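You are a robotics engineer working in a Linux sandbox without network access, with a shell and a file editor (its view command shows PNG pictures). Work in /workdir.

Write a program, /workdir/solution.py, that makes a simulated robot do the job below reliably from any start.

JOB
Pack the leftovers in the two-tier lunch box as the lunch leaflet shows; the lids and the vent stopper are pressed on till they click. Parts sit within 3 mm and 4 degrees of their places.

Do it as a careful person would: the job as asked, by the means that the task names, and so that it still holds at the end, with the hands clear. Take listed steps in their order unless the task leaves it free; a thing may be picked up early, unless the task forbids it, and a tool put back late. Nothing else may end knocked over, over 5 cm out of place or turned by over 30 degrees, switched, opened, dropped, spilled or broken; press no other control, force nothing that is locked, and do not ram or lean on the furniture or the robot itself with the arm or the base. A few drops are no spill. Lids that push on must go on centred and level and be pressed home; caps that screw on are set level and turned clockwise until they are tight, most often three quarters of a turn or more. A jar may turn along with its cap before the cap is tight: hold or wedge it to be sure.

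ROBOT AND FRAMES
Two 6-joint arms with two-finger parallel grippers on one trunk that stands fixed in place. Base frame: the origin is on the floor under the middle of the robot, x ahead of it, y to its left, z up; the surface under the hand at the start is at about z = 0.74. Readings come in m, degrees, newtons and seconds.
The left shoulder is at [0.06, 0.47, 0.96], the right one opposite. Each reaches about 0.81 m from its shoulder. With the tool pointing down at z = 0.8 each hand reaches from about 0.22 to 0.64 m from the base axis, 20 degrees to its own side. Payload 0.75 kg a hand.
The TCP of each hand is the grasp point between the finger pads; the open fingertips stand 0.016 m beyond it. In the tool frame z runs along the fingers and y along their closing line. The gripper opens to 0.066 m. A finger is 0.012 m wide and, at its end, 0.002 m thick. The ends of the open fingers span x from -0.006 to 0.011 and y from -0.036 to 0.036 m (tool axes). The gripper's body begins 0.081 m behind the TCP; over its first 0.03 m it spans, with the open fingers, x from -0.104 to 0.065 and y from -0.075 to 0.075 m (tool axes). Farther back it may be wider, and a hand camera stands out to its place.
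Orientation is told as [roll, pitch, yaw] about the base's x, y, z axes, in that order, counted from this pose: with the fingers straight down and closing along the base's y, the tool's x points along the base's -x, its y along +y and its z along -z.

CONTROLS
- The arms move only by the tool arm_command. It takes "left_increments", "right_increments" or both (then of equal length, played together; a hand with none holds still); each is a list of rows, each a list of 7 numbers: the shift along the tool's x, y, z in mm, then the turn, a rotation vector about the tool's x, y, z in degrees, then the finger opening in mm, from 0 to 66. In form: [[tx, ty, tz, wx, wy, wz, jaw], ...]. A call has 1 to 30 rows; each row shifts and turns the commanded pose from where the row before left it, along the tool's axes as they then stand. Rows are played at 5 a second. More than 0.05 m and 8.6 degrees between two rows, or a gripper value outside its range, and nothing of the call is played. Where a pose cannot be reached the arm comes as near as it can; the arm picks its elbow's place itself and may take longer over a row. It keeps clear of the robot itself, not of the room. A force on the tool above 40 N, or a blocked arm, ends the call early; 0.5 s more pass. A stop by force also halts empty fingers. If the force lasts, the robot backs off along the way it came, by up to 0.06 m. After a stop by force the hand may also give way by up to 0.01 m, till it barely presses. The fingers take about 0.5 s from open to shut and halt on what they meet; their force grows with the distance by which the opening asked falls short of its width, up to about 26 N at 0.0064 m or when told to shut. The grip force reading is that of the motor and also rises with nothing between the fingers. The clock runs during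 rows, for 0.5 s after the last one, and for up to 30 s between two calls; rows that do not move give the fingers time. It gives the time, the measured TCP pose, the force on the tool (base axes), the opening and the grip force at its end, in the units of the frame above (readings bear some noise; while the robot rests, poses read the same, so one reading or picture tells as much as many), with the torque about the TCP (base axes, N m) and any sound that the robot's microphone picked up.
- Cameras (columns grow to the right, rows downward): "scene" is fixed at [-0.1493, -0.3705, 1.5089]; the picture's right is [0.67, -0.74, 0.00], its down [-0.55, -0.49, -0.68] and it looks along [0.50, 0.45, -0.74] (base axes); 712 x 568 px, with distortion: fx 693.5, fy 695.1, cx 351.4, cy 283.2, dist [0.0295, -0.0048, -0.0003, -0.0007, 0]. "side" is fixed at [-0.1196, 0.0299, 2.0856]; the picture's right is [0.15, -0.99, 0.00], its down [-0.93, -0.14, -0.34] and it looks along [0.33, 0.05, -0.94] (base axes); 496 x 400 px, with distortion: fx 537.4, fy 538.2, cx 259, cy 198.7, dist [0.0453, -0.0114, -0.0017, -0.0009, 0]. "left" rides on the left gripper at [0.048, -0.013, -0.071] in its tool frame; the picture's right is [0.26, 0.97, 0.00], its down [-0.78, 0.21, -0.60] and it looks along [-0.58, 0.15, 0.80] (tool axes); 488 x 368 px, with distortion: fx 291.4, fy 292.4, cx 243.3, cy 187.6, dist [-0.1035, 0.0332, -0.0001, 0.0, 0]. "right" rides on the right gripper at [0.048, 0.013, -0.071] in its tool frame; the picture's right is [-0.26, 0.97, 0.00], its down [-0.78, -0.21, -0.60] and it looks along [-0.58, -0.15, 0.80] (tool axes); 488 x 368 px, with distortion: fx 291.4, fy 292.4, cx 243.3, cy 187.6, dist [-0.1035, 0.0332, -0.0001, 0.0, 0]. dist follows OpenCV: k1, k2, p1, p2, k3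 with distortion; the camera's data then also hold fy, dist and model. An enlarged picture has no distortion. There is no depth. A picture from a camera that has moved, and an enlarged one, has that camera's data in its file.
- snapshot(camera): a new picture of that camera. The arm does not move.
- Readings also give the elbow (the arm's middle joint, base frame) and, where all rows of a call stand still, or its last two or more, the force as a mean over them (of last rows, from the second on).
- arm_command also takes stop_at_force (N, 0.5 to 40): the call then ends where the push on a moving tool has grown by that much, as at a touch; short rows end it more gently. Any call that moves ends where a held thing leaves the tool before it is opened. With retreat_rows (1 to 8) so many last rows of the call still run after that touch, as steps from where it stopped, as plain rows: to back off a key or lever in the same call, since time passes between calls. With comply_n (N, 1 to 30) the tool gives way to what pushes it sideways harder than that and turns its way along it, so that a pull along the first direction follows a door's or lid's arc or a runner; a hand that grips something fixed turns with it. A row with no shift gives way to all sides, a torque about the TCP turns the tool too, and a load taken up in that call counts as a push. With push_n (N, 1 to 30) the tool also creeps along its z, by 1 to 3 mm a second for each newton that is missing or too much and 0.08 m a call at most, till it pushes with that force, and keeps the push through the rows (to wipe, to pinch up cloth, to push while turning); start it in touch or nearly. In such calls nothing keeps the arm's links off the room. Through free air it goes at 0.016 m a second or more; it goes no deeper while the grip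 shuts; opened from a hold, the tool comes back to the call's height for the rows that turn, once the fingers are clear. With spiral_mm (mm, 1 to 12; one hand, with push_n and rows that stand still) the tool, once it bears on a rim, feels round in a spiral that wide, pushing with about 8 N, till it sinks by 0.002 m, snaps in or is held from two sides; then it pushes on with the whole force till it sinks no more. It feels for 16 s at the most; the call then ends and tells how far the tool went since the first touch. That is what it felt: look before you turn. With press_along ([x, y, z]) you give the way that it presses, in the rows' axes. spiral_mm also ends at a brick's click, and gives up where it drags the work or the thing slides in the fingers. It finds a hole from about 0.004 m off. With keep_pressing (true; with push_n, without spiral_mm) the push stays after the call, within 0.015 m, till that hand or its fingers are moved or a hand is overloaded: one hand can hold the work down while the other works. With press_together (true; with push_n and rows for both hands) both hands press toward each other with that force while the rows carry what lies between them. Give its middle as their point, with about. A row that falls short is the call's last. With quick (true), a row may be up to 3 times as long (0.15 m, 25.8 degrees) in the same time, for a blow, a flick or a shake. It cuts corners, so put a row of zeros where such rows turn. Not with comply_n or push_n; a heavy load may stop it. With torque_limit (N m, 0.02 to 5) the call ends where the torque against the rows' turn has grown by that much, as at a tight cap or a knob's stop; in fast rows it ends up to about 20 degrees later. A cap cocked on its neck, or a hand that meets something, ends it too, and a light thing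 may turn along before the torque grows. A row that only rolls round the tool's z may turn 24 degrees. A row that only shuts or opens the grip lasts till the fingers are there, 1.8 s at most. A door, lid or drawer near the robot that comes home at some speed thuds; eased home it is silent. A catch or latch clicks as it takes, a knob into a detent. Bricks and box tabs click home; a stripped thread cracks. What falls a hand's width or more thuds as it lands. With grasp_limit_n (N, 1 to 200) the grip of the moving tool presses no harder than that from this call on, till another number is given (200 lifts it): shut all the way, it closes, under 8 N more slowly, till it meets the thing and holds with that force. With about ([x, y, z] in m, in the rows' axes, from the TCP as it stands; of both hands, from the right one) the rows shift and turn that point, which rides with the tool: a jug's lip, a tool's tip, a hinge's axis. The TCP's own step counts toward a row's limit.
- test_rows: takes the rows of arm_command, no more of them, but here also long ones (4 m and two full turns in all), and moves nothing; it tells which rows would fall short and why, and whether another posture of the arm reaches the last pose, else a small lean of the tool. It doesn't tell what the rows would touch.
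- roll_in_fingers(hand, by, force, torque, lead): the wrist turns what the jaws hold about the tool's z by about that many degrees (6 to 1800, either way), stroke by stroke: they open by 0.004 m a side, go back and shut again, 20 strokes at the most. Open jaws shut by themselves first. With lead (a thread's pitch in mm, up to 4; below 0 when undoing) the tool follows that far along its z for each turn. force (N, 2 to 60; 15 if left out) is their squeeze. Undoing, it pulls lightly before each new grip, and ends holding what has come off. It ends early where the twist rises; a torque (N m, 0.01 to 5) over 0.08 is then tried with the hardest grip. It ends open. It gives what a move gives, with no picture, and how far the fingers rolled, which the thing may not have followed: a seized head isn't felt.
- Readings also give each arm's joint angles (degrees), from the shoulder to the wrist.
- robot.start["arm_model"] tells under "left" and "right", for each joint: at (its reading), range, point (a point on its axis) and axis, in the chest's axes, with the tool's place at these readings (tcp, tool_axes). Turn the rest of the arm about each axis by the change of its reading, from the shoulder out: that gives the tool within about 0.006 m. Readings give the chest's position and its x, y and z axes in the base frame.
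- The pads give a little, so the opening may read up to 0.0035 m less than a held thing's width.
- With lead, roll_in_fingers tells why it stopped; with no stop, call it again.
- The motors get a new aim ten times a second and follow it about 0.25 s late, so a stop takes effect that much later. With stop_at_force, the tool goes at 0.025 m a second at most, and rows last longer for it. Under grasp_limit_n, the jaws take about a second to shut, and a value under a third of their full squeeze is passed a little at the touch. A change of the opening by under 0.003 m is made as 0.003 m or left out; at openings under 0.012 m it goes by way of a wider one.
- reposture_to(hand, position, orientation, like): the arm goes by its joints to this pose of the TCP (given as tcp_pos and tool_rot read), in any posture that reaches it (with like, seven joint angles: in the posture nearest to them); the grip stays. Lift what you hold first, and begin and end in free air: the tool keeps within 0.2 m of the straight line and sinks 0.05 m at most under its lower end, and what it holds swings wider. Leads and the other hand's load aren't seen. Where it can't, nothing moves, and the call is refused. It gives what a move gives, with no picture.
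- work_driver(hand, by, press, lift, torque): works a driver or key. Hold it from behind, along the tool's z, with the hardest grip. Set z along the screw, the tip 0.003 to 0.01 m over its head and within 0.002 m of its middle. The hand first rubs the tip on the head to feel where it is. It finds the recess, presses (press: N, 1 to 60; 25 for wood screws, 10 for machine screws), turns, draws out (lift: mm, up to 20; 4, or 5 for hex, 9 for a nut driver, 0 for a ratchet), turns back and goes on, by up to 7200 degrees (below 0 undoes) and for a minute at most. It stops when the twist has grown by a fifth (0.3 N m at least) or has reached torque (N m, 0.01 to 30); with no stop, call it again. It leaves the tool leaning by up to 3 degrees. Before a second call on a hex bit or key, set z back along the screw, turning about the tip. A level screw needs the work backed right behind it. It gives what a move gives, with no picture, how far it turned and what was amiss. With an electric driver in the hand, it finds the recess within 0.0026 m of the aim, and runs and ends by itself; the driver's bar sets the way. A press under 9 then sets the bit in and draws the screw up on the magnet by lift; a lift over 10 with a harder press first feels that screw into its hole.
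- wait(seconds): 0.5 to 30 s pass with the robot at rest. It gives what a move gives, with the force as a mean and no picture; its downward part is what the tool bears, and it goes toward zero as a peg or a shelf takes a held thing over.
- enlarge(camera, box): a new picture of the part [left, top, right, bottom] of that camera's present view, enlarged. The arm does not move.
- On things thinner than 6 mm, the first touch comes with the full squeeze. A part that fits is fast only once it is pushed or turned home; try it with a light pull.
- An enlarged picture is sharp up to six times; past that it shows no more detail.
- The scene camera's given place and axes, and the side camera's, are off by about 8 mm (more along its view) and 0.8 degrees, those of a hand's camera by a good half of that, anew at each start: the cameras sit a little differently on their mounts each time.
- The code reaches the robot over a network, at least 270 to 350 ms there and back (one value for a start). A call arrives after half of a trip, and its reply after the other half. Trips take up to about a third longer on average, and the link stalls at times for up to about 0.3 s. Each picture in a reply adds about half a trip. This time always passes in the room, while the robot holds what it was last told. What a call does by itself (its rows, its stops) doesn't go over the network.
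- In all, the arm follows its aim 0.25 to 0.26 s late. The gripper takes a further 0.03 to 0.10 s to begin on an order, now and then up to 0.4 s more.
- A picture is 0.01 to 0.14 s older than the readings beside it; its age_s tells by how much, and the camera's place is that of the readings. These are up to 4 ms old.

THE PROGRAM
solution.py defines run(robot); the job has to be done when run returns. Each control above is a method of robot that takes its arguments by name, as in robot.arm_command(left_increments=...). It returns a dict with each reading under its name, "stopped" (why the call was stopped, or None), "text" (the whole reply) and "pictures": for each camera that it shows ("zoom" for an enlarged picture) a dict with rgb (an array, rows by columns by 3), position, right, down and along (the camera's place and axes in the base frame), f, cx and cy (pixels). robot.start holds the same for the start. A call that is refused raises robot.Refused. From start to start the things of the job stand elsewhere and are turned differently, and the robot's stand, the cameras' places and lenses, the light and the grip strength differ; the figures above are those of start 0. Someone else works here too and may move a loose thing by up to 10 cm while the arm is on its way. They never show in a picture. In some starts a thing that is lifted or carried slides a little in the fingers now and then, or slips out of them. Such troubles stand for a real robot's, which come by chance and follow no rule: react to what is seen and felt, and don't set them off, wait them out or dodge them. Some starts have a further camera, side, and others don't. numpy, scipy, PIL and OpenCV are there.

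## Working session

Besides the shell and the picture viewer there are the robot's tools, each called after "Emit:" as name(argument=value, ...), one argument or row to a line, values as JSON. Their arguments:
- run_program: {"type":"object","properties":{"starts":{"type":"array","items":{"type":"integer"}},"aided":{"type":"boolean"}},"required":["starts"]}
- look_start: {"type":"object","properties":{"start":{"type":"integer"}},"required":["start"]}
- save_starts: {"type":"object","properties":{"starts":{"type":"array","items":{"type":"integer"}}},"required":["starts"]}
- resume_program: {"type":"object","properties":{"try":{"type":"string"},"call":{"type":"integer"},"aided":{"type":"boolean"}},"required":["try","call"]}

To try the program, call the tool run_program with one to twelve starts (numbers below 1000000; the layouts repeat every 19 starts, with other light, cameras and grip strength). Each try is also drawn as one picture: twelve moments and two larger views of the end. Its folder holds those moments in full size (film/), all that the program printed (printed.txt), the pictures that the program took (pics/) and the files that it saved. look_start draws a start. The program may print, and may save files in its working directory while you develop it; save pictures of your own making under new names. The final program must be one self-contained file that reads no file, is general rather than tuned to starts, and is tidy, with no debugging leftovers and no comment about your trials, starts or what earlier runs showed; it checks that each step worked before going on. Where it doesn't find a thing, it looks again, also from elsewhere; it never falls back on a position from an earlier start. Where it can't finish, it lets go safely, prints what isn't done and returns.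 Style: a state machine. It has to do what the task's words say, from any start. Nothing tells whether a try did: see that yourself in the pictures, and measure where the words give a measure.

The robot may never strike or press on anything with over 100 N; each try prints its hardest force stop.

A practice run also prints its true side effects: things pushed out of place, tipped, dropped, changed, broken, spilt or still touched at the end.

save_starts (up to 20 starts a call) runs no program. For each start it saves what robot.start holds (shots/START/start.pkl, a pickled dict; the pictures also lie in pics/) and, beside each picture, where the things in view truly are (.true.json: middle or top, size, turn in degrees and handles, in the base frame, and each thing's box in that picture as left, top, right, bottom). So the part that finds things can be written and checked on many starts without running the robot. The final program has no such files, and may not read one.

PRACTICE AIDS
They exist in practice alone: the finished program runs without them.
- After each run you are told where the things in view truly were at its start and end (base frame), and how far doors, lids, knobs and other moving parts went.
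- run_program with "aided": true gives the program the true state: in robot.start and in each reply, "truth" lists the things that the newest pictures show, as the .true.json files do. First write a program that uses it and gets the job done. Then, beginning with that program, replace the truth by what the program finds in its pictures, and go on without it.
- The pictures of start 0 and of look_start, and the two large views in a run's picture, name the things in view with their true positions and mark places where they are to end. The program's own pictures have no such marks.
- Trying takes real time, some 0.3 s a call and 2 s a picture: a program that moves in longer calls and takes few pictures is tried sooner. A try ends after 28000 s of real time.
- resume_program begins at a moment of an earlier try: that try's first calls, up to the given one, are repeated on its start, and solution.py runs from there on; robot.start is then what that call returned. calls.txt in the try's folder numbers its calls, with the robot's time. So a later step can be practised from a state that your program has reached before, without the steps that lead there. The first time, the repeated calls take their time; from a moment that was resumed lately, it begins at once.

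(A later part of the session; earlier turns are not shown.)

```bash
cd /workdir && cat src/55_scene* src/60_planning* src/70_eyes*
```

```text
# ---------------------------------------------------------------- the scene

INVENTORY = {POT_LID: 2, PLUM: 2, SPINACH: 2, CUP: 2, CHICKEN: 2, LOWER_TIER: 1, BOX_LID: 1, UPPER_TIER: 1, POT: 2,
             RICE: 2, DIVIDER: 2, STOPPER: 1, TRAY: 1, MAT: 1, LEAFLET: 1}
DISTINCT = (POT_LID, PLUM, SPINACH, CUP, CHICKEN, LOWER_TIER, BOX_LID)
FIXTURES = (TRAY, MAT, LEAFLET, DECK)
NEAR_EDGE = 0.15
MARGINS = {LEAFLET: 6 * MM}


class Scene:
    """What stands on the table, as far as it has been seen."""

    def __init__(self):
        self.things = [Thing(DECK, np.eye(4))]
        self.missing = [kind for kind, count in INVENTORY.items() for _ in range(count)]

    def all_of(self, *kinds):
        return [thing for thing in self.things if thing.kind in kinds]

    def packed(self):
        return [thing for thing in self.things if thing.packed]

    def add_find(self, thing):
        self.missing.remove(thing.kind)
        self.things.append(thing)

    def move_packed(self, change):
        for thing in self.packed():
            thing.pose = change @ thing.pose

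    @contextmanager
    def without(self, things):
        self.things[:] = [thing for thing in self.things if thing not in things]
        try:
            yield
        finally:
            self.things.extend(things)

    def under(self, point, own=None):
        """The topmost tray or tier that has a point over its floor, or None."""
        basins = [thing for thing in self.things if thing.kind.floor and thing is not own
                  and np.all(np.abs(apply(inverse(thing.pose), point)[:2]) < thing.kind.size[:2] / 2)
                  and thing.pose[2, 3] < point[2]]
        return max(basins, key=lambda thing: thing.pose[2, 3], default=None)

    def ground(self, point, own=None):
        basin = self.under(point, own)
        if basin is None:
            return TABLE_Z
        return basin.kind.floor + (TABLE_Z if basin.kind in FIXTURES else basin.pose[2, 3])

    def set_on_ground(self, thing, within=np.inf):
        ground = TABLE_Z if thing.kind in FIXTURES else self.ground(thing.middle, thing)
        height = thing.points[:, 2].min() - ground
        if height < within:
            thing.pose = raised(thing.pose, -height)

    def clearance(self, points, ignore=(), limit=12 * MM):
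        """Distance from each point to the nearest thing, up to limit."""
        flat = points.reshape(-1, 3)
        room = np.minimum(flat[:, 2] - TABLE_Z + FLOOR_SLACK, limit)
        low, high = flat.min(0) - 2 * limit, flat.max(0) + 2 * limit
        for thing in self.things:
            corners = thing.points
            if thing in ignore or np.any(corners.min(0) > high) or np.any(corners.max(0) < low):
                continue
            local, margin = apply(inverse(thing.pose), flat), MARGINS.get(thing.kind, 0.0)
            for least, most, offsets in thing.kind.solids:
                near = np.all((local > least - limit - margin) & (local < most + limit + margin), 1)
                room[near] = np.minimum(room[near], (local[near] @ DIRECTIONS.T - offsets).max(1) - margin)
        return room.reshape(points.shape[:-1])

    def free(self, outlines, own):
        """Which outlines, lying just over the ground, keep well away from the things and from the rims."""
        if not len(outlines):
            return np.zeros(0, bool)
        from_things = self.clearance(outlines + 20 * MM * UP, [own, *self.all_of(TRAY, MAT)], 22 * MM)
        from_small = self.clearance(outlines + 3 * MM * UP, [own, *self.all_of(TRAY, MAT)], 10 * MM)
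        from_rims = self.clearance(outlines - MM * UP, [own], 7 * MM)
        return (from_things.min(1) > 21 * MM) & (from_small.min(1) > 9 * MM) & (from_rims.min(1) > 5 * MM)

    def taken(self, thing):
        """Whether a find is only a part of something that is known already."""
        for other in self.things:
            if other.kind.colour == thing.kind.colour:
                local = apply(inverse(other.pose), thing.middle)
                if np.all(np.abs(local[:2]) < other.kind.size[:2] / 2 + 3 * MM) and abs(local[2]) < 60 * MM:
                    return True
        return False

    def locate(self, kind, views, middle=TABLE_MIDDLE, radius=TABLE_RADIUS, depth=2):
        """Things of a kind that the views show near middle, and that are not known otherwise; the surest first."""
        finds = []
        for rest in kind.rests:
            lying = tilt_of(rest) > 1
            turns = 8 if lying and not kind.period else 2 if kind.period == 2 * np.pi else 1
            wide = int(np.clip(kind.size[0] / (10 * MM), 8, 24))
            covers = self.all_of(*{MAT: (BOX_LID, UPPER_TIER, DIVIDER), LEAFLET: (TRAY, MAT)}.get(kind, ()))
            for where in patches(views, kind, rest, middle, radius, covers, float(kind is MAT))[:6]:
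                if where[0, 3] < NEAR_EDGE or self.taken(Thing(kind, where)):
                    continue
                trials = []
                for yaw in np.arange(turns) * 2 * np.pi / turns:
                    centre = apply(where, kind.middle)
                    thing = Thing(kind, pose(centre, turn(UP * yaw)) @ shifted(where, -centre))
                    quality, seen = fit(thing, views, leeway(wide, depth, 15), (wide, wide // 2, 4, 3))
                    trials.append((quality * min(1.0, 0.5 + seen) * (0.9 if lying else 1.0), thing))
                finds.append(max(trials, key=lambda trial: trial[0]))
        return sorted(finds, key=lambda find: -find[0])

    def take_stock(self, views, kinds, least=0.5):
        """Adds the things of some kinds that are missing and that the views show."""
        for kind in [kind for kind in dict.fromkeys(kinds) if kind in self.missing]:
            for quality, thing in self.locate(kind, views):
                if quality > least and kind in self.missing and not self.taken(thing):
                    self.add_find(thing)
                    self.set_on_ground(thing)

    def register(self, views, reaches):
        """Adjusts the things and the calibration of the arms to all views together."""
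        things = [thing for thing in self.things if thing.kind is not DECK]
        for thing in things:
            self.set_on_ground(thing)
        beliefs = [Belief([thing], leeway(15, 0.5 if self.all_of(TRAY, MAT)[1:] else 2, 10)) for thing in things]
        for reach in reaches:
            sightings = [Sighting(view, thing, reach) for view in views for thing in things]
            sightings = [s for s in sightings if s.seen > 0.25 and len(s.points) > 0.4 * s.visible]
            adjust(sightings, beliefs, {view.arm for view in views}, max(1.0, reach / 3), 2)


# ---------------------------------------------------------------- planning

RELEASE = 3.5 * MM  # the fingers let go with this much play
HOVER_ROOM = 14 * MM
RELAY_COST, BARE_TABLE_COST = 3.0, 3.0
SIGHT = np.array([0.0, -0.27, 1.0])  # a line of sight, in the camera's axes, that passes well clear of the fingers


def backed(tool, distance):
    """A tool pose, drawn back along the fingers."""
    return tool @ pose(-distance * UP)


def release_opening(hold):
    return max(hold.width + RELEASE, 13 * MM)


class Leg:
    """One carry by one arm. The thing, taken as its twin, is set down at place; last tells if that is its goal."""

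    def __init__(self, arm, twin, grip, opening, place, cost):
        self.arm, self.twin, self.grip, self.opening, self.place, self.cost = arm, twin, grip, opening, place, cost
        self.last = True


class Planner:
    """Chooses arms, grips and ways."""

    def __init__(self, scene, arms):
        self.scene, self.arms = scene, arms
        # After a setback the costs are shaken by whim, so that another grip or view gets its turn.
        self.whim, self.dice = 0.0, np.random.default_rng(0)

    def room(self, tools, gap, ignore=(), load=None):
        """Least distance from the hand, and the points of its load, to the things, for each tool pose."""
        points, radii = hand_points(gap)
        if load is not None:
            points, radii = np.vstack([points, load]), np.r_[radii, np.zeros(len(load))]
        world = points @ np.swapaxes(tools[..., :3, :3], -1, -2) + tools[..., None, :3, 3]
        return (self.scene.clearance(world, ignore, 19 * MM) - radii).min(-1)

    def awkwardness(self, arm, tools, gap, ignore):
        """A cost for each tool pose, which is infinite where the arm cannot work from it."""
        lean = np.arccos(np.clip(-tools[..., 2, 2], -1, 1))
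        wrist = tools[..., :3, 3] - arm.WRIST * tools[..., :3, 2] - arm.shoulder
        reach = np.maximum(np.linalg.norm(wrist, axis=-1), np.linalg.norm(wrist + 60 * MM * UP, axis=-1))
        roll = wrap(np.arctan2(-tools[..., 0, 1], tools[..., 1, 1]) - np.arctan2(wrist[..., 1], wrist[..., 0]))
        cost = (lean / (20 * DEG)) ** 2 + (np.maximum(reach - 0.555, 0) / 0.025) ** 2 + (roll / (170 * DEG)) ** 4
        cost += self.whim * self.dice.random(cost.shape)
        cost[(lean > 55 * DEG) | (reach > arm.SPAN - 4 * MM) | (np.abs(roll) > 160 * DEG)] = np.inf
        possible = np.isfinite(cost)
        if possible.any():
            lifted = tools[possible] + (pose(25 * MM * UP) - np.eye(4))
            room = np.min([self.room(at, gap, ignore) for at in (tools[possible], backed(tools[possible], 50 * MM), lifted)], 0)
            cost[possible] += np.where(room > 0.3 * MM, (np.maximum(5 * MM - room, 0) / (2.5 * MM)) ** 2, np.inf)
        return cost

    def options(self, arm, kind, where, gap, ignore):
        """Tool poses and their costs for a thing at a pose, by grip and twin."""
        tools = where @ np.array(kind.twins)[None] @ np.array(kind.hold.grips)[:, None]
        return tools, self.awkwardness(arm, tools, gap, ignore)

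    def picks(self, arm, kind, where, ignore):
        """Like options, with a wide or else a narrow opening, which is returned too."""
        wide, narrow = min(WIDE_OPEN, kind.hold.width + 14 * MM), release_opening(kind.hold) + 2 * MM
        tools, costs = self.options(arm, kind, where, wide, ignore)
        tight = self.options(arm, kind, where, narrow, ignore)[1] + 1.5 if costs.max() > 1.5 else costs
        return tools, np.minimum(costs, tight), np.where(costs <= tight, wide, narrow)

    def places(self, arm, kind, where, ignore):
        opening = release_opening(kind.hold)
        tools, costs = self.options(arm, kind, where, opening, ignore)
        return tools, costs, np.full(costs.shape, opening)

    @staticmethod
    def best_leg(arm, kind, picks, places, bound=np.inf):
        """The cheapest pair of a pick and a place with the same grip, or None if none costs less than bound."""
        while True:
            totals = picks[1].min(1) + places[1].min(1)
            grip = totals.argmin()
            if totals[grip] >= bound:
                return None
            pick, place = (grip, picks[1][grip].argmin()), (grip, places[1][grip].argmin())
            if not arm.reaches(picks[0][pick], picks[2][pick]):
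                picks[1][pick] = np.inf
            elif not arm.reaches(places[0][place], places[2][place]):
                places[1][place] = np.inf
            else:
                return Leg(arm, kind.twins[pick[1]], kind.hold.grips[grip], picks[2][pick],
                           places[0][place] @ inverse(kind.hold.grips[grip]), totals[grip])

    def spots(self, thing, arms, goal, count=2):
        """Free places, well apart, where a thing can be left for some arms; best on the tray or the mat."""
        scene, kind = self.scene, thing.kind
        known = np.vstack([other.points[:, :2] for other in scene.things if other.kind not in (DECK, LEAFLET)])
        border = cv2.convexHull(known.astype(np.float32))
        grid = product(*(np.arange(low, high, 15 * MM) for low, high in zip(known.min(0), known.max(0))))
        ranked = []
        for x, y in grid:
            reach = max(norm(arm.shoulder[:2] - (x, y)) for arm in arms)
            if reach < 0.68 and cv2.pointPolygonTest(border, (x, y), True) > kind.size[0] / 2:
                basin = scene.under((x, y, 1.0), thing)
                if basin is None or basin.kind in FIXTURES:
                    cost = max(reach, 0.52) + 0.05 * norm(thing.middle[:2] - (x, y))
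                    ranked.append((cost, x, y, scene.ground((x, y, 1.0), thing)))
        ranked.sort()
        outline = kind.bulk * (1, 1, 0) + 5 * MM * UP
        found = []
        for yaw in yaw_of(goal) + np.arange(0, kind.period or 0.1, np.pi / 4):
            wheres = np.array([flat_pose(x, y, z, yaw) for _, x, y, z in ranked]).reshape(-1, 4, 4)
            points = outline @ wheres[:, :3, :3].transpose(0, 2, 1) + wheres[:, None, :3, 3]
            wheres = wheres[scene.free(points, thing)]
            bare = wheres[:, 2, 3] < TABLE_Z + MM
            for group in (wheres[~bare], wheres[bare]):
                for _ in range(count):
                    found += list(group[:1])
                    group = group[np.linalg.norm((group - group[:1])[:, :2, 3], axis=1) > 40 * MM]
        return found

    def plan(self, thing, goal, bed=()):
        """The next leg that takes a thing toward its goal, or None. The fingers may touch the things in bed."""
        kind, ignore = thing.kind, [thing]
        picks = {arm: self.picks(arm, kind, thing.pose, ignore) for arm in self.arms}
        places = {arm: self.places(arm, kind, goal, [thing, *bed]) for arm in self.arms}
        upright = tilt_of(thing.pose) < 30 * DEG
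        legs = [self.best_leg(arm, kind, picks[arm], places[arm]) for arm in self.arms if upright]
        best = min(filter(None, legs), key=lambda leg: leg.cost, default=None)
        for first, second in product(self.arms, repeat=2):
            least = picks[first][1].min() + places[second][1].min() + RELAY_COST
            for spot in self.spots(thing, (first, second), goal) if least < (best.cost if best else np.inf) else ():
                toll = RELAY_COST + BARE_TABLE_COST * (spot[2, 3] < TABLE_Z + MM)
                bound = (best.cost if best else np.inf) - toll
                if least - RELAY_COST >= bound:
                    continue
                onward = self.best_leg(second, kind, self.picks(second, kind, spot, ignore), places[second],
                                       bound - picks[first][1].min())
                leg = onward and self.best_leg(first, kind, picks[first], self.places(first, kind, spot, ignore),
                                               bound - onward.cost)
                if leg:
                    best, leg.last = leg, False
                    leg.cost += onward.cost + toll
        return best

    def touch(self, thing):
        """The best arm to press a thing home, and the tool's pose in the thing's frame."""
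        kind, choices = thing.kind, []
        grips = (np.array(kind.twins)[None] @ np.array(kind.press.grips)[:, None]).reshape(-1, 4, 4)
        for arm in self.arms:
            costs = self.awkwardness(arm, thing.pose @ grips, kind.press.gap, self.scene.all_of(kind))
            choices += [(cost, arm, grip) for cost, grip in zip(costs, grips) if cost < np.inf]
        for _, arm, grip in sorted(choices, key=lambda choice: choice[0]):
            if arm.reaches(thing.pose @ grip, kind.press.gap):
                return arm, grip
        raise OutOfReach()

    def vantages(self, point, distance, count):
        """The nearer arm, and tool poses in which its camera looks down on a point from different sides."""
        arm = min(self.arms, key=lambda arm: norm(arm.shoulder - point))
        tools = np.array([pose(rotation=tool_rotation(yaw * DEG, pitch * DEG))
                          for yaw in range(-180, 180, 15) for pitch in range(-30, 25, 6)])
        cameras = tools @ arm.mount
        sights = cameras[:, :3, :3] @ SIGHT / norm(SIGHT)
        tools[:, :3, 3] = point - distance * sights - cameras[:, :3, 3]
        costs = self.awkwardness(arm, tools, WIDE_OPEN, ()) + (np.arccos(-sights[:, 2]) / (15 * DEG)) ** 2 / count ** 2
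        chosen = []
        for tool in tools[costs.argsort()[:np.isfinite(costs).sum()]]:
            apart = all(abs(wrap(yaw_of(tool) - yaw_of(other))) > 70 * DEG for other in chosen)
            if len(chosen) < count and apart and arm.reaches(tool, WIDE_OPEN):
                chosen.append(tool)
        if not chosen:
            raise OutOfReach()
        return arm, chosen

    def hover(self, tool, gap, load):
        """The lowest pose straight above a tool pose from which on the hand and its load stay well clear."""
        return self.first_clear([raised(tool, height) for height in np.arange(0, 160, 2) * MM], gap, load)

    def stand_off(self, tool):
        """Likewise along the fingers, for the empty hand at any opening."""
        return self.first_clear([backed(tool, back) for back in np.arange(24, 160, 4) * MM], WIDE_OPEN, TIP[None])

    def afar(self, tool, load):
        """A pose well back from a tool pose, for a first view of the place."""
        tools = np.array([backed(tool, 110 * MM), backed(tool, 70 * MM), raised(tool, 60 * MM)])
        return tools[np.minimum(self.room(tools, WIDE_OPEN, load=load), 9 * MM).argmax()]

    def first_clear(self, tools, gap, load):
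        near = self.room(np.array(tools), gap, self.scene.all_of(DECK, LEAFLET), load) < HOVER_ROOM
        return tools[min(len(tools) - 1, np.flatnonzero(near).max(initial=-1) + 1)]

    def way(self, arm, target):
        """Joint readings that take the hand and its load over all things to a pose."""
        load = arm.load_points
        points = np.vstack([hand_points(WIDE_OPEN)[0], *([load] if arm.load else [])])
        skyline = max(thing.points[:, 2].max() for thing in self.scene.things if thing.kind not in FIXTURES)
        ways = []
        for inward, lift in product((0.0, 0.1, -0.08), (22 * MM, 60 * MM)):
            ends = [raised(end, max(0.0, skyline + lift - apply(end, points)[:, 2].min())) for end in (arm.tool, target)]
            corners = [ends[0], *(shifted(end, (-inward, 0, 0)) for end in ends if inward), ends[1]]
            try:
                rise, whole = len(arm.line(corners[:1], 35 * MM)), arm.line([*corners, target], 35 * MM)
                across = whole[max(0, rise - 2):len(arm.line(corners, 35 * MM))]
            except OutOfReach:
                continue
            room = self.room(np.array([arm.true_tool(q) for q in across]), WIDE_OPEN, load=load).min()
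            if room > 8 * MM:
                return whole
            ways.append((room, whole))
        room, whole = max(ways, key=lambda way: way[0], default=(-1.0, None))
        if room < 0:
            raise OutOfReach()
        return whole


# ---------------------------------------------------------------- looking from close by

WHOLE, ROUND_SIGHT = (0.0, 0.0, 1.0, 1.0), (0.25, 0.03, 0.75, 0.53)  # parts of a hand camera's picture


class Eyes:
    """Takes series of pictures with a hand camera, and keeps the scene and the arm's calibration true to them."""

    def __init__(self, robot, scene):
        self.robot, self.scene = robot, scene
        self.arm, self.views, self.beliefs = None, [], []

    def picture(self, arm, part=WHOLE):
        height, width = self.robot.start["pictures"][arm.side]["rgb"].shape[:2]
        box = np.multiply(part, (width, height, width, height)).round().astype(int).tolist()
        return self.robot.enlarge(camera=arm.side, box=box)["pictures"]["zoom"]

    def begin(self, arm, doubts, error=None):
        """Starts a series in one posture of the arm, whose error may be known. Some things may be off by a doubt."""
        arm.error = arm.expected = arm.surveyed if error is None else error
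        arm.spread = arm.LOCAL_SPREAD * (1.0 if error is None else 0.4)
        self.arm, self.views = arm, []
        packed = [thing for thing in self.scene.packed() if thing not in doubts]
        self.beliefs = [Belief([thing], doubts.get(thing, leeway(0.7, 0.3, 0.7)))
                        for thing in self.scene.things if thing not in packed and thing.kind not in FIXTURES]
        if packed:
            self.beliefs.append(Belief(packed, leeway(1.5, 0.1, 0.7)))

    def look(self, part=WHOLE):
        view = View(self.arm, self.picture(self.arm, part), self.scene.things)
        view.hide_fingers()
        if self.arm.load:
            self.fit_load(view)
        self.views.append(view)
        things = [thing for belief in self.beliefs for thing in belief.expected if not thing.covered]
        for reach in (14, 7, 4, 3):
            sightings = [Sighting(view, thing, reach) for view in self.views for thing in things]
            things = list(dict.fromkeys(s.thing for s in sightings if s.visible))
            clear = [s for s in sightings if s.visible > 8 and len(s.points) > 0.4 * s.visible]
            adjust(clear, self.beliefs, [self.arm], max(1.0, reach / 3), 2)

    def fit_load(self, view):
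        """Finds how the thing in the fingers sits, and hides it in the view. Returns the agreement."""
        arm, thing = view.arm, view.arm.load
        tool, sway = arm.true_tool(view.q), thing.kind.hold.sway
        thing.pose = tool @ arm.held
        spread = np.r_[1.2 * MM, 0.4 * MM, 2.5 * MM, sway, sway, DEG if thing.kind.period else 0.0]
        view.things = ()
        result = fit(thing, [view], spread, (20, 10, 5, 4), tool @ pose(TIP / 2))
        view.things = self.scene.things
        arm.held = inverse(tool) @ thing.pose
        for body in thing.kind.bodies:
            local = apply(inverse(view.camera) @ thing.pose, body)
            view.cover(view.pixels(np.c_[local[:, :2], np.maximum(local[:, 2], 0.01)]), 3)
        return result

    def misses(self, thing):
        """Whether the newest view shows that a thing is not where it should be, or that it fits better close by."""
        view = self.views[-1]
        quality, seen = agreement([Sighting(view, thing, 3)])
        if seen < 0.15 or quality > 0.85:
            return False
        if quality < 0.4:
            return True
        foot = np.r_[thing.middle[:2], thing.points[:, 2].min()]
        with self.scene.without([thing]):
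            rivals = self.scene.locate(thing.kind, [view], foot, 60 * MM)
        return any(other > quality + 0.15 and norm((rival.middle - thing.middle)[:2]) > 6 * MM for other, rival in rivals)
```

```bash
cd /workdir && cat src/80_job*
```

```text
# ---------------------------------------------------------------- the job

class Step:
    """One part of the leaflet: a kind of thing and its place in mm, on the box's topmost tier or on its lid.

    The long side of the box runs along x, and row 1 is the one farther from the robot. A part that sits on
    another follows it by the share snug.
    """

    def __init__(self, kind, x, row, z, yaw=0, on=None, snug=0.0):
        self.kind, self.x, self.row, self.z, self.yaw = kind, x * MM, row, z * MM, yaw * DEG
        self.on, self.snug = on, snug


ROWS, ROW_OFFSET = (1, -1), 31 * MM
STEPS = [
    Step(DIVIDER, 0, 0, 4, 90),
    *(Step(CHICKEN, -51, row, 4) for row in ROWS),
    *(Step(SPINACH, -51, row, 26, on=CHICKEN, snug=0.5) for row in ROWS),
    *(Step(RICE, 51, row, 4) for row in ROWS),
    Step(UPPER_TIER, 0, 0, 48),
    Step(DIVIDER, 0, 0, 10, 90),
    *(Step(POT, -51, row, 10) for row in ROWS),
    *(step for row in ROWS for step in (Step(POT_LID, -51, row, 26.6, on=POT, snug=1.0),
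                                        Step(SEALED_POT, -51, row, 10))),
    *(Step(CUP, 51, row, 10) for row in ROWS),
    *(Step(PLUM, 51, row, 11.2, on=CUP, snug=0.5) for row in ROWS),
    Step(BOX_LID, 0, 0, 45),
    Step(STOPPER, 0, 0, 29),
]
COVERS = (UPPER_TIER, BOX_LID)
GUIDED = (DIVIDER, STOPPER, *COVERS)  # parts that their seats hold in place

# Tool poses from which the table is surveyed: x, y, z, yaw and pitch.
OUTLOOKS = {
    "right": [(0.38, -0.26, 1.06, 0, 20), (0.33, -0.12, 1.06, 0, 15), (0.30, -0.04, 0.98, 90, 10),
              (0.30, -0.08, 0.92, 30, 5), (0.38, -0.08, 0.97, -90, 10), (0.46, -0.20, 1.02, -165, 15),
              (0.46, -0.20, 0.96, -10, 5)],
    "left": [(0.33, 0.08, 1.04, -60, 15), (0.30, 0.03, 0.97, -90, 10), (0.34, 0.04, 0.92, -60, 0),
             (0.34, 0.20, 1.06, 0, 15), (0.45, 0.20, 1.02, -165, 15), (0.38, 0.42, 1.06, 0, 20),
             (0.38, 0.26, 0.97, 90, 10), (0.42, 0.52, 0.96, -60, 10)],
}
PATIENCE = 10  # setbacks that one step may have
NUDGES = MM * np.array([(0, 0, 0), (0, 0, 0), (0, 1.3, 0), (0, -1.3, 0), (1.3, 0, 0), (-1.3, 0, 0)])
HARDEST_PUSH = 33.0


def tool_pose(x, y, z, yaw, pitch):
    return pose((x, y, z), tool_rotation(yaw * DEG, pitch * DEG))


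def parking(arm):
    return tool_pose(0.30, 0.42 * arm.outward, 1.0, -35 * arm.outward, 5)


class Job:
    """The state machine. Each state is a method that returns the next state."""

    def __init__(self, robot):
        self.robot, self.scene = robot, Scene()
        self.arms = [Arm(robot, "right"), Arm(robot, "left")]
        self.planner, self.eyes = Planner(self.scene, self.arms), Eyes(robot, self.scene)
        self.todo, self.doubtful = list(STEPS), []
        self.box, self.far_row = None, 1  # the topmost tier or lid, and the side of its far row
        self.arm, self.thing, self.leg = self.arms[0], None, None
        self.previewed = self.origin = self.last_seen = None
        self.setbacks = self.corrections = self.jams = 0

    def run(self):
        state = self.survey
        while state:
            try:
                state = state()
            except (Interrupted, OutOfReach, self.robot.Refused):
                state = self.setback(self.recover)

    def setback(self, remedy):
        """Counts a setback. When patience is at an end, only what puts the load down is still tried."""
        self.setbacks += 1
        self.planner.whim = 0.5 * (self.setbacks - 1)
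        if self.setbacks > PATIENCE + 5:
            return self.report
        if self.setbacks > PATIENCE + 3 and self.arm.load:
            return self.let_go
        if self.setbacks > PATIENCE and remedy != self.recover:
            return self.put_back if self.arm.load else self.finish
        return remedy

    # -- places

    @property
    def step(self):
        return self.todo[0]

    @property
    def clicked(self):
        return any(arm.clicked for arm in self.arms)

    def nominal_goal(self):
        step = self.step
        proud = step.kind.press.proud if step.kind.press and not self.clicked else 0.0
        return self.box.pose @ flat_pose(step.x, step.row * self.far_row * ROW_OFFSET, step.z + proud, step.yaw)

    def base(self):
        """The packed thing that the present step's part sits on, or None."""
        return min((thing for thing in self.scene.packed() if thing.kind is self.step.on),
                   key=lambda thing: norm((thing.pose - self.nominal_goal())[:2, 3]), default=None)

    def goal(self):
        goal, base = self.nominal_goal(), self.base()
        return shifted(goal, self.step.snug * (base.pose - goal)[:3, 3] * (1, 1, 0)) if base else goal

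    def destination(self):
        """Where the thing of the present leg is to stand."""
        if not self.leg.last:
            return self.leg.place
        return self.goal() @ pose(NUDGES[self.jams]) @ self.leg.place

    def over_destination(self):
        return self.planner.hover(self.destination() @ inverse(self.arm.held), self.arm.gap, self.arm.load_points)

    def in_place(self, shift, yaw):
        """Whether the present step's thing stands upright within so many mm and degrees of its goal."""
        off, period = inverse(self.goal()) @ self.thing.pose, self.thing.kind.period
        turned = abs(wrap(yaw_of(off), period)) if period else 0.0
        return norm(off[:2, 3]) < shift * MM and turned < yaw * DEG and tilt_of(off) < 20 * DEG

    # -- moves

    def travel(self, arm, target):
        for other in self.arms:
            if other is not arm and norm((other.tool - parking(other))[:3, 3]) > 60 * MM:
                self.arm = other
                other.follow(self.planner.way(other, parking(other)))
        self.arm = arm
        arm.follow(self.planner.way(arm, target))

    def close_in(self, arm, target, thing):
        """Looks from afar, then from the pose that target gives; tells whether a thing is where it should be."""
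        self.travel(arm, self.planner.afar(target(), arm.load_points))
        self.eyes.look()
        if thing and self.eyes.misses(thing):
            return False
        arm.move(target())
        self.eyes.look()
        return not (thing and self.eyes.misses(thing))

    def lower(self, tool, entry):
        """Brings the tool down by stages from the height entry to just over a pose; tells whether the way was free."""
        arm, near = self.arm, 3 * MM
        entry = max(entry, near)
        arm.move(raised(tool, entry), step=10 * MM)
        arm.settle(raised(tool, entry), 0.5 * MM)
        for height in [*np.linspace(entry, near, int((entry + 8 * MM) / (11 * MM)) + 1)[1:], 0.7 * MM]:
            if height < near:
                arm.settle(raised(tool, near), 0.6 * MM, 3)
            arm.move(raised(tool, height), step=6 * MM)
            if (arm.tool - tool)[2, 3] > height + 3.2 * MM:
                return False
        return True

    def withdraw(self):
        """Takes the fingers away from what they touched, up to where they can open wide."""
        self.arm.move(self.planner.stand_off(self.arm.tool), step=9 * MM)
        self.arm.fingers(WIDE_OPEN, 1, grasp_limit_n=FIRM)

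    def tour(self, arm, shift=(0, 0, 0)):
        """Views of the table from all outlooks of an arm, and their pictures."""
        self.arm, views, pictures = arm, [], []
        arm.error = arm.surveyed
        for outlook in OUTLOOKS[arm.side]:
            arm.move(shifted(tool_pose(*outlook), shift), step=45 * MM)
            pictures.append(self.eyes.picture(arm))
            views.append(View(arm, pictures[-1], self.scene.things))
        arm.move(parking(arm), step=45 * MM)
        return views, pictures

    def look_round(self, kind, middle, levels):
        """Looks at a place from three sides; returns the clearest unknown thing of a kind near it, or None."""
        arm, tools = self.planner.vantages(np.r_[middle[:2], max(levels)], 0.24 + kind.size[0] / 2, 3)
        self.eyes.begin(arm, {})
        for tool in tools:
            self.travel(arm, tool)
            self.eyes.look()
        finds = [find for level in levels
                 for find in self.scene.locate(kind, self.eyes.views, np.r_[middle[:2], level], 0.16, 8)]
        quality, thing = max(finds, key=lambda find: find[0], default=(0.0, None))
        return thing if quality > 0.55 else None

    def lose(self, thing):
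        """Gives up the known place of a thing."""
        if thing in self.scene.things:
            self.scene.things.remove(thing)
        self.scene.missing.append(thing.kind)
        self.last_seen = thing.middle
        return self.setback(self.search)

    # -- states: finding

    def survey(self):
        """Calibrates both arms and finds the things."""
        for self.arm in self.arms:
            self.arm.reposture(raised(parking(self.arm), 0.1))
        views = []
        for arm in self.arms:
            own, pictures = self.tour(arm)
            arm.balance = white_balance(pictures)
            calibrate_mount(arm, pictures)
            views += own
        for view in views:
            view.hide_fingers()
        rough_calibration(views)
        self.scene.take_stock(views, DISTINCT, 0.3)
        self.scene.register(views, (20, 12, 8, 4))
        self.scene.take_stock(views, INVENTORY)
        self.scene.register(views, (5, 3, 3))
        for arm in self.arms:
            arm.surveyed = arm.error
        return self.sweep if self.scene.missing else self.choose

    def sweep(self):
        """Looks over the whole table again, from other places, for what is missing."""
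        angle, views = 2.4 * self.setbacks, []
        for arm in self.arms:
            self.travel(arm, parking(arm))
            views += self.tour(arm, (0.03 * np.cos(angle), 0.04 * np.sin(angle), 0.03))[0]
        for view in views:
            view.hide_fingers()
        self.scene.take_stock(views, self.scene.missing)
        return self.choose

    def search(self):
        """Looks round the place where the present step's thing was last."""
        levels = [TABLE_MIDDLE[2]]
        if norm((self.last_seen - self.box.middle)[:2]) < 0.16:
            levels.append(self.goal()[2, 3])
        thing = self.look_round(self.step.kind, self.last_seen, levels)
        if thing:
            self.scene.add_find(thing)
            self.scene.set_on_ground(thing, 7 * MM)
            self.thing, thing.inspected = thing, True
        return self.choose

    def find_box(self):
        """Looks round the place where the box was."""
        box = self.box
        with self.scene.without(self.scene.packed()):
            found = self.look_round(box.kind, box.middle, [box.pose[2, 3]])
        if found is None:
            return self.setback(self.find_box)
        yaw = yaw_of(box.pose) + wrap(yaw_of(found.pose) - yaw_of(box.pose), np.pi)
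        self.scene.move_packed(flat_pose(*found.pose[:2, 3], box.pose[2, 3], yaw) @ inverse(box.pose))
        return self.choose

    def claim_box(self):
        """Takes the lower tier as the box, with the chicken's end toward the nearer shoulder."""
        if LOWER_TIER in self.scene.missing:
            return self.setback(self.sweep)
        self.box = self.scene.all_of(LOWER_TIER)[0]
        self.box.packed = True
        nearest = min((arm.shoulder - self.box.middle for arm in self.arms), key=norm)
        if self.box.pose[:3, 0] @ nearest > 0:
            self.box.pose = self.box.pose @ flat_pose(0, 0, 0, np.pi)
        self.far_row = -np.sign(self.box.pose[:3, 1] @ nearest)
        return self.choose

    # -- states: packing

    def choose(self):
        if not self.todo or self.setbacks > PATIENCE:
            return self.finish
        if self.box is None:
            return self.claim_box
        kind = self.step.kind
        loose = [thing for thing in self.scene.all_of(kind) if not thing.packed]
        if not loose:
            return self.setback(self.sweep)
        if self.thing not in loose:
            self.thing = min(loose, key=lambda thing: norm(thing.middle - self.goal()[:3, 3]))
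        if kind is STOPPER and not self.thing.inspected:  # from afar it looks the same standing and lying
            return self.lose(self.thing)
        if self.in_place(6, 10):
            return self.press if kind.press and not self.clicked else self.check
        return self.plan

    def plan(self):
        bed = [self.base()] if self.step.on is CUP else []
        self.leg, self.jams = self.planner.plan(self.thing, self.goal(), bed), 0
        if self.leg is None:
            return self.lose(self.thing)
        if not self.leg.last:
            return self.approach
        self.leg.place = inverse(self.goal()) @ self.leg.place
        return self.preview

    def preview(self):
        """Looks at the goal with the empty hand, in the posture in which the thing will be brought."""
        arm, grip, base = self.leg.arm, self.leg.grip, self.base()
        bulk = apply(inverse(grip), self.thing.kind.bulk)
        self.eyes.begin(arm, {thing: leeway(1.5, 0.3, 1) for thing in (self.thing, base) if thing})
        if not self.close_in(arm, lambda: self.planner.hover(self.destination() @ grip, WIDE_OPEN, bulk),
                             None if self.in_place(20, 20) and self.step.kind in COVERS else self.box):
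            return self.setback(self.find_box)
        self.previewed = arm.error, self.box.pose
        return self.approach

    def approach(self):
        leg, thing = self.leg, self.thing
        self.eyes.begin(leg.arm, {thing: leeway(4, 0.7, 5)})
        found = self.close_in(leg.arm, lambda: self.planner.stand_off(thing.pose @ leg.twin @ leg.grip), thing)
        return self.grasp if found else self.lose(thing)

    def grasp(self):
        arm, thing, hold = self.arm, self.thing, self.thing.kind.hold
        self.origin = thing.pose @ self.leg.twin
        tool = self.origin @ self.leg.grip
        arm.fingers(self.leg.opening, 1)
        arm.move(backed(tool, 22 * MM), step=15 * MM)
        arm.settle(backed(tool, 22 * MM), 1.2 * MM, 3)
        arm.move(tool, step=8 * MM)
        if arm.settle(tool, 0.7 * MM, 4) > 3.5 * MM:
            self.withdraw()
            return self.lose(thing)
        self.scene.things.remove(thing)
        arm.load, arm.held = thing, inverse(self.leg.grip)
        arm.fingers(0.0, 2, grasp_limit_n=hold.squeeze)
        if arm.holding:  # the fingers centre it along their closing line only
            arm.held = shifted(arm.held, (inverse(arm.tool) @ self.origin - arm.held)[:3, 3] * (1, 0, 1))
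            arm.move(self.planner.hover(arm.tool, hold.width, arm.load_points), step=12 * MM)
        return self.carry if arm.holding else self.dropped

    def carry(self):
        arm, error = self.arm, None
        if self.leg.last:
            error, box_pose = self.previewed
            self.scene.move_packed(box_pose @ inverse(self.box.pose))
        self.eyes.begin(arm, {}, error)
        watched = self.box if self.leg.last and self.step.kind not in COVERS else None
        found = self.close_in(arm, self.over_destination, watched)
        if not arm.holding:
            return self.dropped
        return self.set_down if found else self.setback(self.put_back)

    def set_down(self):
        tool = self.destination() @ inverse(self.arm.held)
        free = self.lower(tool, (self.over_destination() - tool)[2, 3] - 9 * MM)
        if free or not self.leg.last:
            return self.release
        self.arm.move(self.over_destination(), step=10 * MM)
        self.jams += 1
        return self.carry if self.jams < len(NUDGES) else self.setback(self.put_back)

    def release(self):
        arm, thing = self.arm, self.thing
        thing.pose = self.goal() if self.leg.last else self.leg.place
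        self.scene.things.append(thing)
        arm.load = None
        arm.fingers(max(release_opening(thing.kind.hold), arm.gap + RELEASE), 2)
        self.withdraw()
        return self.choose

    def press(self):
        """Presses a lid or the stopper harder and harder till it clicks."""
        thing, press = self.thing, self.thing.kind.press
        arm, grip = self.planner.touch(thing)
        self.eyes.begin(arm, {thing: leeway(3, 1, 2)})
        if not self.close_in(arm, lambda: self.planner.stand_off(thing.pose @ grip), thing):
            return self.lose(thing)
        if not self.in_place(5, 4):
            return self.setback(self.plan)
        tool = thing.pose @ grip
        arm.fingers(press.gap, 1)
        seated = self.lower(tool, 12 * MM)
        for force in range(8, 48, 4) if seated else ():
            clicked = self.clicked
            arm.push(arm.joints_for(raised(tool, (arm.tool - tool)[2, 3]), arm.q), [force - 2, force, force])
            if clicked or arm.force[2] > HARDEST_PUSH:
                arm.push(arm.q, [force * 2 / 3, force / 3, 0])
                break
        self.withdraw()
        if not self.clicked:
            return self.setback(self.press if seated and self.setbacks % 2 == 0 else self.plan)
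        thing.pose = raised(thing.pose, (self.goal() - thing.pose)[2, 3])
        return self.tick_off if thing.kind is POT_LID else self.check

    def check(self):
        """Measures from above where the part has come to sit, and has it set again if it is off."""
        thing, kind = self.thing, self.thing.kind
        arm, (tool,) = self.planner.vantages(self.box.pose[:3, 3] + 30 * MM * UP, 0.29, 1)
        contents = [other for other in self.scene.packed() if other is not self.box and not other.covered]
        self.eyes.begin(arm, {**{other: leeway(2, 0.3, 2) for other in contents if kind not in COVERS},
                              thing: leeway(4, 0.3, 5)})
        self.travel(arm, tool)
        self.eyes.look()
        self.eyes.look(ROUND_SIGHT)
        if kind not in COVERS and self.eyes.misses(self.box):
            return self.setback(self.find_box)
        if self.eyes.misses(thing):
            return self.lose(thing)
        if self.in_place(3.0 if kind in GUIDED else 1.7 + 0.3 * self.corrections, 2.7 + 0.25 * self.corrections):
            return self.tick_off
        self.corrections += 1
        if self.corrections < 5 and not self.clicked:
            return self.plan
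        if not self.clicked:
            self.doubtful.append(kind)
        return self.tick_off

    def tick_off(self):
        thing, base, scene = self.thing, self.base(), self.scene
        thing.pose = raised(thing.pose, (self.goal() - thing.pose)[2, 3])
        if thing.kind is POT_LID:
            scene.things[:] = [other for other in scene.things if other not in (thing, base)]
            scene.things.append(Thing(SEALED_POT, raised(thing.pose, (base.pose - thing.pose)[2, 3])))
        elif thing.kind in COVERS:
            scene.things[:] = [other for other in scene.things if not other.packed or other.kind.floor]
            for tier in scene.packed():
                tier.covered = True
            yaw = yaw_of(self.box.pose) + wrap(yaw_of(thing.pose) - yaw_of(self.box.pose), np.pi)
            self.box, thing.pose = thing, flat_pose(*thing.pose[:3, 3], yaw)
        thing.packed = True
        self.todo.pop(0)
        self.setbacks = self.corrections = self.planner.whim = 0
        for arm in self.arms:
            arm.clicked = False
        return self.choose

    # -- states: trouble and the end

    def recover(self):
        """Frees the arm after a move that was cut short."""
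        arm = self.arm
        arm.regain(25 * MM)
        if arm.load:
            return self.put_back if arm.holding else self.dropped
        self.withdraw()
        return self.choose if self.scene.all_of(*INVENTORY) else self.survey

    def dropped(self):
        arm, thing = self.arm, self.thing
        thing.pose, arm.load = arm.tool @ arm.held, None
        arm.fingers(self.leg.opening, 1)
        self.withdraw()
        return self.lose(thing)

    def put_back(self):
        self.leg.place, self.leg.last = self.origin, False
        return self.carry

    def let_go(self):
        """Lowers the load straight down till it rests on something, and opens the hand."""
        arm = self.arm
        arm.command, height = arm.read, apply(arm.tool, arm.load_points)[:, 2].min() - TABLE_Z
        with suppress(Interrupted):
            arm.play([raised(arm.read, -depth) for depth in np.arange(0, height, 4 * MM)], stop_at_force=8)
        arm.command, arm.load = arm.read, None
        arm.fingers(min(WIDE_OPEN, arm.gap + 10 * MM))
        arm.regain(80 * MM)
        return self.finish

    def finish(self):
        for arm in self.arms:
            self.travel(arm, parking(arm))
        return self.report

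    def report(self):
        if self.todo:
            print("Not done:", ", ".join(step.kind.name for step in self.todo))
        if self.doubtful:
            print("Perhaps out of place:", ", ".join(kind.name for kind in self.doubtful))
        if not self.todo and not self.doubtful:
            print("The lunch box is packed.")


def run(robot):
    Job(robot).run()
```

```bash
cd /workdir && cat dev/rec.py dev/j.py dev/a1.py; cat w/series.py; ls w runs | head -150
```

```text
import pickle, time as _time
LIMITS=[2600,4200]
class Recorder:
    def __init__(s,robot):
        s._r=robot; s.start=robot.start; s.Refused=robot.Refused; s.log=[]; s.n=0; s.pics=0; s.truth=robot.start.get('truth'); s.t0=_time.time(); s.series=[]; s.saves=[]
    def __getattr__(s,name):
        def call(**k):
            if s.n>LIMITS[0] or _time.time()-s.t0>LIMITS[1]: raise SystemError('dev cap')
            try: r=getattr(s._r,name)(**k)
            except s.Refused as e: dbg('  REFUSED',name,e); raise
            s.n+=1; s.pics+=bool(r.get('pictures'))
            if r.get('truth'): s.truth=r['truth']
            s.log.append((name,k,{a:b for a,b in r.items() if a!='pictures'},bool(r.get('pictures'))))
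            return r
        return call
    def save(s): pickle.dump((s.start,s.log),open('log.pkl','wb')); pickle.dump(s.series,open('series.pkl','wb')); pickle.dump(s.saves,open('saves.pkl','wb'))
LOGF=open('dev.txt','w')
def dbg(*a):
    print(*a,file=LOGF,flush=True)
np.set_printoptions(precision=2,suppress=True,linewidth=220)
def run(robot):
    robot=Recorder(robot)
    try: exp(robot)
    finally: robot.save()
import os, traceback
os.makedirs('ov',exist_ok=True)
KN={'lower lunch box tier':LOWER_TIER,'upper lunch box tier':UPPER_TIER,'divider':DIVIDER,'leftover chicken piece':CHICKEN,'leftover spinach clump':SPINACH,'rice ball':RICE,'sauce pot':POT,'fluted cup':CUP,'small plum':PLUM}
KINDS={k.name:k for k in [*INVENTORY,DECK,SEALED_POT]}
def fmt(d): return '(%.1f %.1f %.1f|%.1f %.1f %.1f)'%(*(d[:3]*1e3),*(d[3:]/DEG))
def overlay(v,things,name,scale=1.5):
    im=(v.rgb[:,:,::-1]**.8*255).astype(np.uint8).copy(); scale*=488/im.shape[1]
    im=cv2.resize(im,None,fx=scale,fy=scale,interpolation=cv2.INTER_CUBIC)
    for t in things:
        if t.kind in (DECK,LEAFLET) or t.covered: continue
        for p in outline(v,t.kind,t.pose,6/scale*1.5)[1]:
            if abs(p).max()<2000: cv2.circle(im,tuple(int(round(x)) for x in ((p+.5)*scale-.5)*8),7,(0,0,255) if t is not v.arm.load else (255,0,0),-1,cv2.LINE_AA,3)
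    cv2.putText(im,name,(3,14),0,.5,(0,0,0),3); cv2.putText(im,name,(3,14),0,.5,(255,255,255),1)
    cv2.imwrite('ov/%s.jpg'%name.split()[0],im,[1,88])
def wrapm(cls,name,after,before=None):
    old=getattr(cls,name)
    def new(*a,**k):
        if before: before(*a,**k)
        r=old(*a,**k)
        if after: after(r,*a,**k)
        return r
    new.__name__=name
    setattr(cls,name,new)
J=[None]
def plain(t): return (t.kind.name,t.pose.copy(),t.packed,t.covered,t.inspected)
def arm_data(a): return {k:np.copy(getattr(a,k)) for k in ('error','surveyed','expected','spread','trim','command','jaw','balance','mount','q','gap')}
def before_begin(eyes,arm,doubts,error=None):
    job=J[0]; T=eyes.scene.things
    job.robot.series.append(dict(state=job.state_name,step=len(STEPS)-len(job.todo),n=job.robot.n,side=arm.side,arm=arm_data(arm),things=[plain(t) for t in T],doubts={T.index(t):d for t,d in doubts.items() if t in T},error=error,
        thing=T.index(job.thing) if job.thing in T else None,box=T.index(job.box) if job.box in T else None,far=job.far_row,load=arm.load and (arm.load.kind.name,arm.held.copy()),looks=[]))
wrapm(Eyes,'begin',None,before_begin)
def after_look(r,eyes,part=WHOLE):
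    arm=eyes.arm; v=eyes.views[-1]; n=eyes.robot.n; job=J[0]
    job.robot.series[-1]['looks'].append(dict(n=n,pic=eyes.robot.pics,q=arm.q.copy(),gap=arm.gap,truth=eyes.robot.log[-1][2].get('truth')))
    overlay(v,eyes.scene.things+([arm.load] if arm.load else []),'%04d %s %s'%(n,job.state_name,job.thing.kind.name if job.thing else ''))
    d=difference(arm.chain(v.q+arm.joint_error(arm.surveyed,v.load))[0],arm.true_tool(v.q))
    S=[Sighting(v,t,3) for t in eyes.scene.things if t.kind not in FIXTURES and not t.covered]; S=[s for s in S if s.visible>10]
    mine=[s for s in S if s.thing is job.thing or s.thing is job.box or s.agreeing()<.5*s.visible]
    dbg('  look',n,'cal',fmt(d),'box',fmt(eyes.beliefs[-1].offset),' '.join('%s:%d/%d'%(s.thing.kind.name[:3],s.agreeing(),s.visible) for s in mine),'+%d'%(len(S)-len(mine)))
wrapm(Eyes,'look',after_look)
def rel(job,t=None):
    r=inverse(job.box.pose)@(t or job.thing).pose; return '%s yaw %.1f'%(np.round(r[:3,3]*1e3,1),wrap(yaw_of(r),np.pi/2)/DEG if (t or job.thing).kind.period else 0)
def after_load(r,eyes,view):
    a=view.arm; dbg('  load q%.2f seen%.2f'%r,fmt(difference(inverse(J[0].leg.grip),a.held)),'gap %.1f'%(a.gap*1e3))
wrapm(Eyes,'fit_load',after_load)
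wrapm(Eyes,'misses',lambda r,eyes,t: r and dbg('  MISSES',t.kind.name,'%.2f %.2f'%agreement([Sighting(eyes.views[-1],t,3)]),t.middle*1e3,[u['centre'] for u in eyes.robot.truth or [] if KN.get(u['name']) is t.kind]))
wrapm(Arm,'push',lambda r,arm,q,forces: dbg('  push',arm.robot.n,'%.0f'%forces[-1],fmt(difference(arm.true_tool(q),arm.tool)),'z %.1f'%(arm.tool[2,3]*1e3),'F',arm.force))
wrapm(Arm,'settle',lambda r,arm,target,*a,**k: dbg('  settle',arm.robot.n,fmt(difference(target,arm.tool)),'F',arm.force))
wrapm(Job,'lower',lambda r,job,tool,entry: dbg('  lower' if r else '  JAM',job.robot.n,'entry %.0f'%(entry*1e3),fmt(difference(tool,job.arm.tool)),'F',job.arm.force))
wrapm(Job,'setback',lambda r,job,remedy: dbg('  SETBACK',job.setbacks,job.state_name,job.todo and job.step.kind.name,'->',r.__name__,'call',job.robot.n))
def after_take(r,arm,reply):
    if reply.get('stopped'): dbg('  STOPPED',reply['stopped'])
    if reply.get('heard'): dbg('  HEARD',arm.robot.n,reply['heard'])
wrapm(Arm,'take',after_take)
def truth_rel(job,t=None):
    tr=job.robot.truth or []; t=t or job.thing
    for b in tr:
        if KN.get(b['name']) in (LOWER_TIER,UPPER_TIER): job.true_box[KN[b['name']]]=b
    b=job.true_box.get(LOWER_TIER if job.box.kind is LOWER_TIER else UPPER_TIER); kind=POT if t.kind is SEALED_POT else t.kind
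    c=[u for u in tr if KN.get(u['name']) is kind]
    if not b or not c: return ''
    u=min(c,key=lambda u:norm(np.array(u['centre'])-t.middle)); B=flat_pose(*b['centre'][:2],b['centre'][2]-.027,b['yaw']*DEG)
    if B[:3,0]@job.box.pose[:3,0]<0: B=B@flat_pose(0,0,0,np.pi)
    return 'TRUE %s yaw %.0f tilt %s'%(np.round(apply(inverse(B),[*u['centre'][:2],u['centre'][2]-kind.size[2]/2])*1e3,1),wrap(u['yaw']*DEG-yaw_of(B),np.pi/2)/DEG if kind.period else 0,u['tilt'])
def state_hook(name):
    old=getattr(Job,name)
    def new(job):
        job.state_name=name; c0=_time.process_time()
        if name=='choose':
            T=job.scene.things
            if job.box and not job.setbacks: job.robot.saves.append(dict(n=job.robot.n,step=len(STEPS)-len(job.todo),things=[plain(t) for t in T],missing=[k.name for k in job.scene.missing],arms=[arm_data(a) for a in job.arms],box=T.index(job.box),far=job.far_row))
        else: dbg('>',name,job.step.kind.name if job.todo else '','call',job.robot.n,'t=%.0f'%(_time.time()-job.robot.t0))
        if name=='tick_off': dbg('  RESULT',job.thing.kind.name,rel(job),truth_rel(job),'corr',job.corrections,'setb',job.setbacks)
        try: nxt=old(job)
        except (Interrupted,OutOfReach,job.robot.Refused) as e: dbg('  EXC',type(e).__name__,e,[f.name for f in traceback.extract_tb(e.__traceback__) if f.name!='new']); raise
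        if name=='survey': dbg('  missing',[k.name for k in job.scene.missing])
        if name=='plan' and job.leg: l=job.leg; tool=job.destination()@l.grip; dbg('  leg',l.arm.side,'last' if l.last else 'relay','cost %.1f'%l.cost,'pick',angles_of((job.thing.pose@l.twin@l.grip)[:3,:3]),'place',tool[:3,3]*1e3,angles_of(tool[:3,:3]),'open %.0f'%(l.opening*1e3),'cpu %.1f'%(_time.process_time()-c0))
        if name=='grasp': dbg('  gap %.1f'%(job.leg.arm.gap*1e3),job.leg.arm.load and fmt(difference(inverse(job.leg.grip),job.leg.arm.held)))
        if name=='check' and nxt.__name__!='tick_off': dbg('  OFF',job.thing.kind.name,rel(job),truth_rel(job))
        if name=='check': dbg('  others',*('%s %s %s;'%(t.kind.name[:3],rel(job,t)[:-8],truth_rel(job,t)[5:-12]) for t in job.scene.packed() if t is not job.box and not t.covered and norm((inverse(job.box.pose)@t.pose)[:2,3])>.02 and norm(np.abs((inverse(job.box.pose)@t.pose)[:2,3])-(.051,.031))>.002))
        return nxt
    new.__name__=name; setattr(Job,name,new)
for _n in 'survey sweep search find_box claim_box choose plan preview approach grasp carry set_down release press check tick_off recover dropped put_back let_go finish report'.split():
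    if hasattr(Job,_n): state_hook(_n)
def new_job(robot):
    job=J[0]=Job(robot); job.true_box={}; return job
def exp(robot):
    new_job(robot).run()
"""Offline replay of look series saved by dev/j.py."""
from data import *
KINDS={k.name:k for k in [*INVENTORY,DECK,SEALED_POT]}
def thing_of(p):
    t=Thing(KINDS[p[0]],p[1].copy()); t.packed,t.covered,t.inspected=p[2:5]; return t
class Run:
    def __init__(s,run):
        s.run=run; s.start,s.log=pickle.load(open(run+'/log.pkl','rb')); s.series=pickle.load(open(run+'/series.pkl','rb'))
        s.files=[f for f in sorted(glob.glob(run+'/pics/*.png'),key=lambda f:int(os.path.basename(f).split('_')[0])) if not os.path.basename(f).startswith('000')]
        r=R(); r.start=s.start; s.robot=r; s.arms={k:Arm(r,k) for k in('left','right')}
    def pic(s,i):
        f=s.files[i-1]; j=json.load(open(f[:-3]+'json')); j['rgb']=cv2.imread(f)[:,:,::-1].copy(); return j
    def setup(s,S):
        arm=s.arms[S['side']]
        for k,v in S['arm'].items(): setattr(arm,k,np.copy(v) if v.ndim else float(v))
        sc=Scene(); sc.things[:]=[thing_of(p) for p in S['things']]; sc.missing=[]
        arm.load,arm.held=(Thing(KINDS[S['load'][0]],np.eye(4)),S['load'][1].copy()) if S['load'] else (None,None)
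        e=Eyes(s.robot,sc); T=sc.things
        s.box=T[S['box']] if S['box'] is not None else None; s.thing=arm.load or (T[S['thing']] if S['thing'] is not None else None)
        return arm,sc,e,{T[i]:d for i,d in S['doubts'].items()}
    def replay(s,S,error=None,doubts=None):
        arm,sc,e,d=s.setup(S); e.begin(arm,doubts(s,d) if doubts else d,S['error'] if error is None else error)
        for l in S['looks']:
            arm.q,arm.gap=l['q'],l['gap']; e.picture=lambda a,part=None: s.pic(l['pic']); e.look(); yield e,l
def true_pose(truth,t,near=None):
    kind=POT if t.kind is SEALED_POT else t.kind
    c=[u for u in truth or [] if KN.get(u['name']) is kind]
    if not c: return None
    u=min(c,key=lambda u:norm(np.array(u['centre'])-t.middle))
    if norm(np.array(u['centre'])-t.middle)>.03: return None
    yaw=u['yaw']*DEG+(np.pi/2 if kind is DIVIDER else 0)
    yaw=yaw_of(t.pose)+wrap(yaw-yaw_of(t.pose),np.pi) if kind.period else yaw_of(t.pose)
    return flat_pose(*u['centre'][:2],u['centre'][2]-kind.size[2]/2,yaw)
runs:
002_start3
003_start3
004_start0
005_start0
006_start0
007_start13
007_start5
008_start11
008_start18
008_start2
008_start4
008_start7
008_start9
009_start0
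009_start5
010_start0
010_start5
011_start0
011_start5
012_start0
013_start0
013_start11
013_start12
013_start16
013_start18
013_start2
013_start3
013_start4
013_start7
013_start9
014_start0
014_start2
014_start3
015_start2
016_start7
017_start16
017_start7
018_start1
018_start13
018_start17
018_start18
019_start0
019_start10
019_start2
019_start5
019_start6
019_start8

w:
a.png
b.png
base.py
boot.py
c.png
col.py
cu.py
data.py
fing.py
fing2.py
fr.py
fr2.py
fr3.py
fr4.py
fr5.py
fr6.py
fr7.py
leaf0.png
leaf1.png
leaf2.png
lib.py
mont.py
mos.py
o1
o2
ov.py
p10.png
p11.png
p12.png
p13.png
p2.png
p3.png
p4.png
p5.png
p6.png
p7.png
p8.png
p9.png
panel.py
panels.json
par.sh
plot.py
q10.png
q11.png
q12.png
q13.png
q14.png
q2.png
q3.png
q4.png
q5.png
q6.png
q7.png
q8.png
q9.png
rect.py
series.py
shp.py
sim.py
study.py
study2.py
study3.py
t1.py
t10.py
t11.py
t12.py
t13.py
t14.py
t15.py
t16.py
t17.py
t18.py
t19.py
t2.py
t20.py
t21.py
t22.py
t23.py
t24.py
t25.py
t26.py
t27.py
t28.py
t3.py
t4.py
t5.py
t6.py
t7.py
t8.py
t9.py
```

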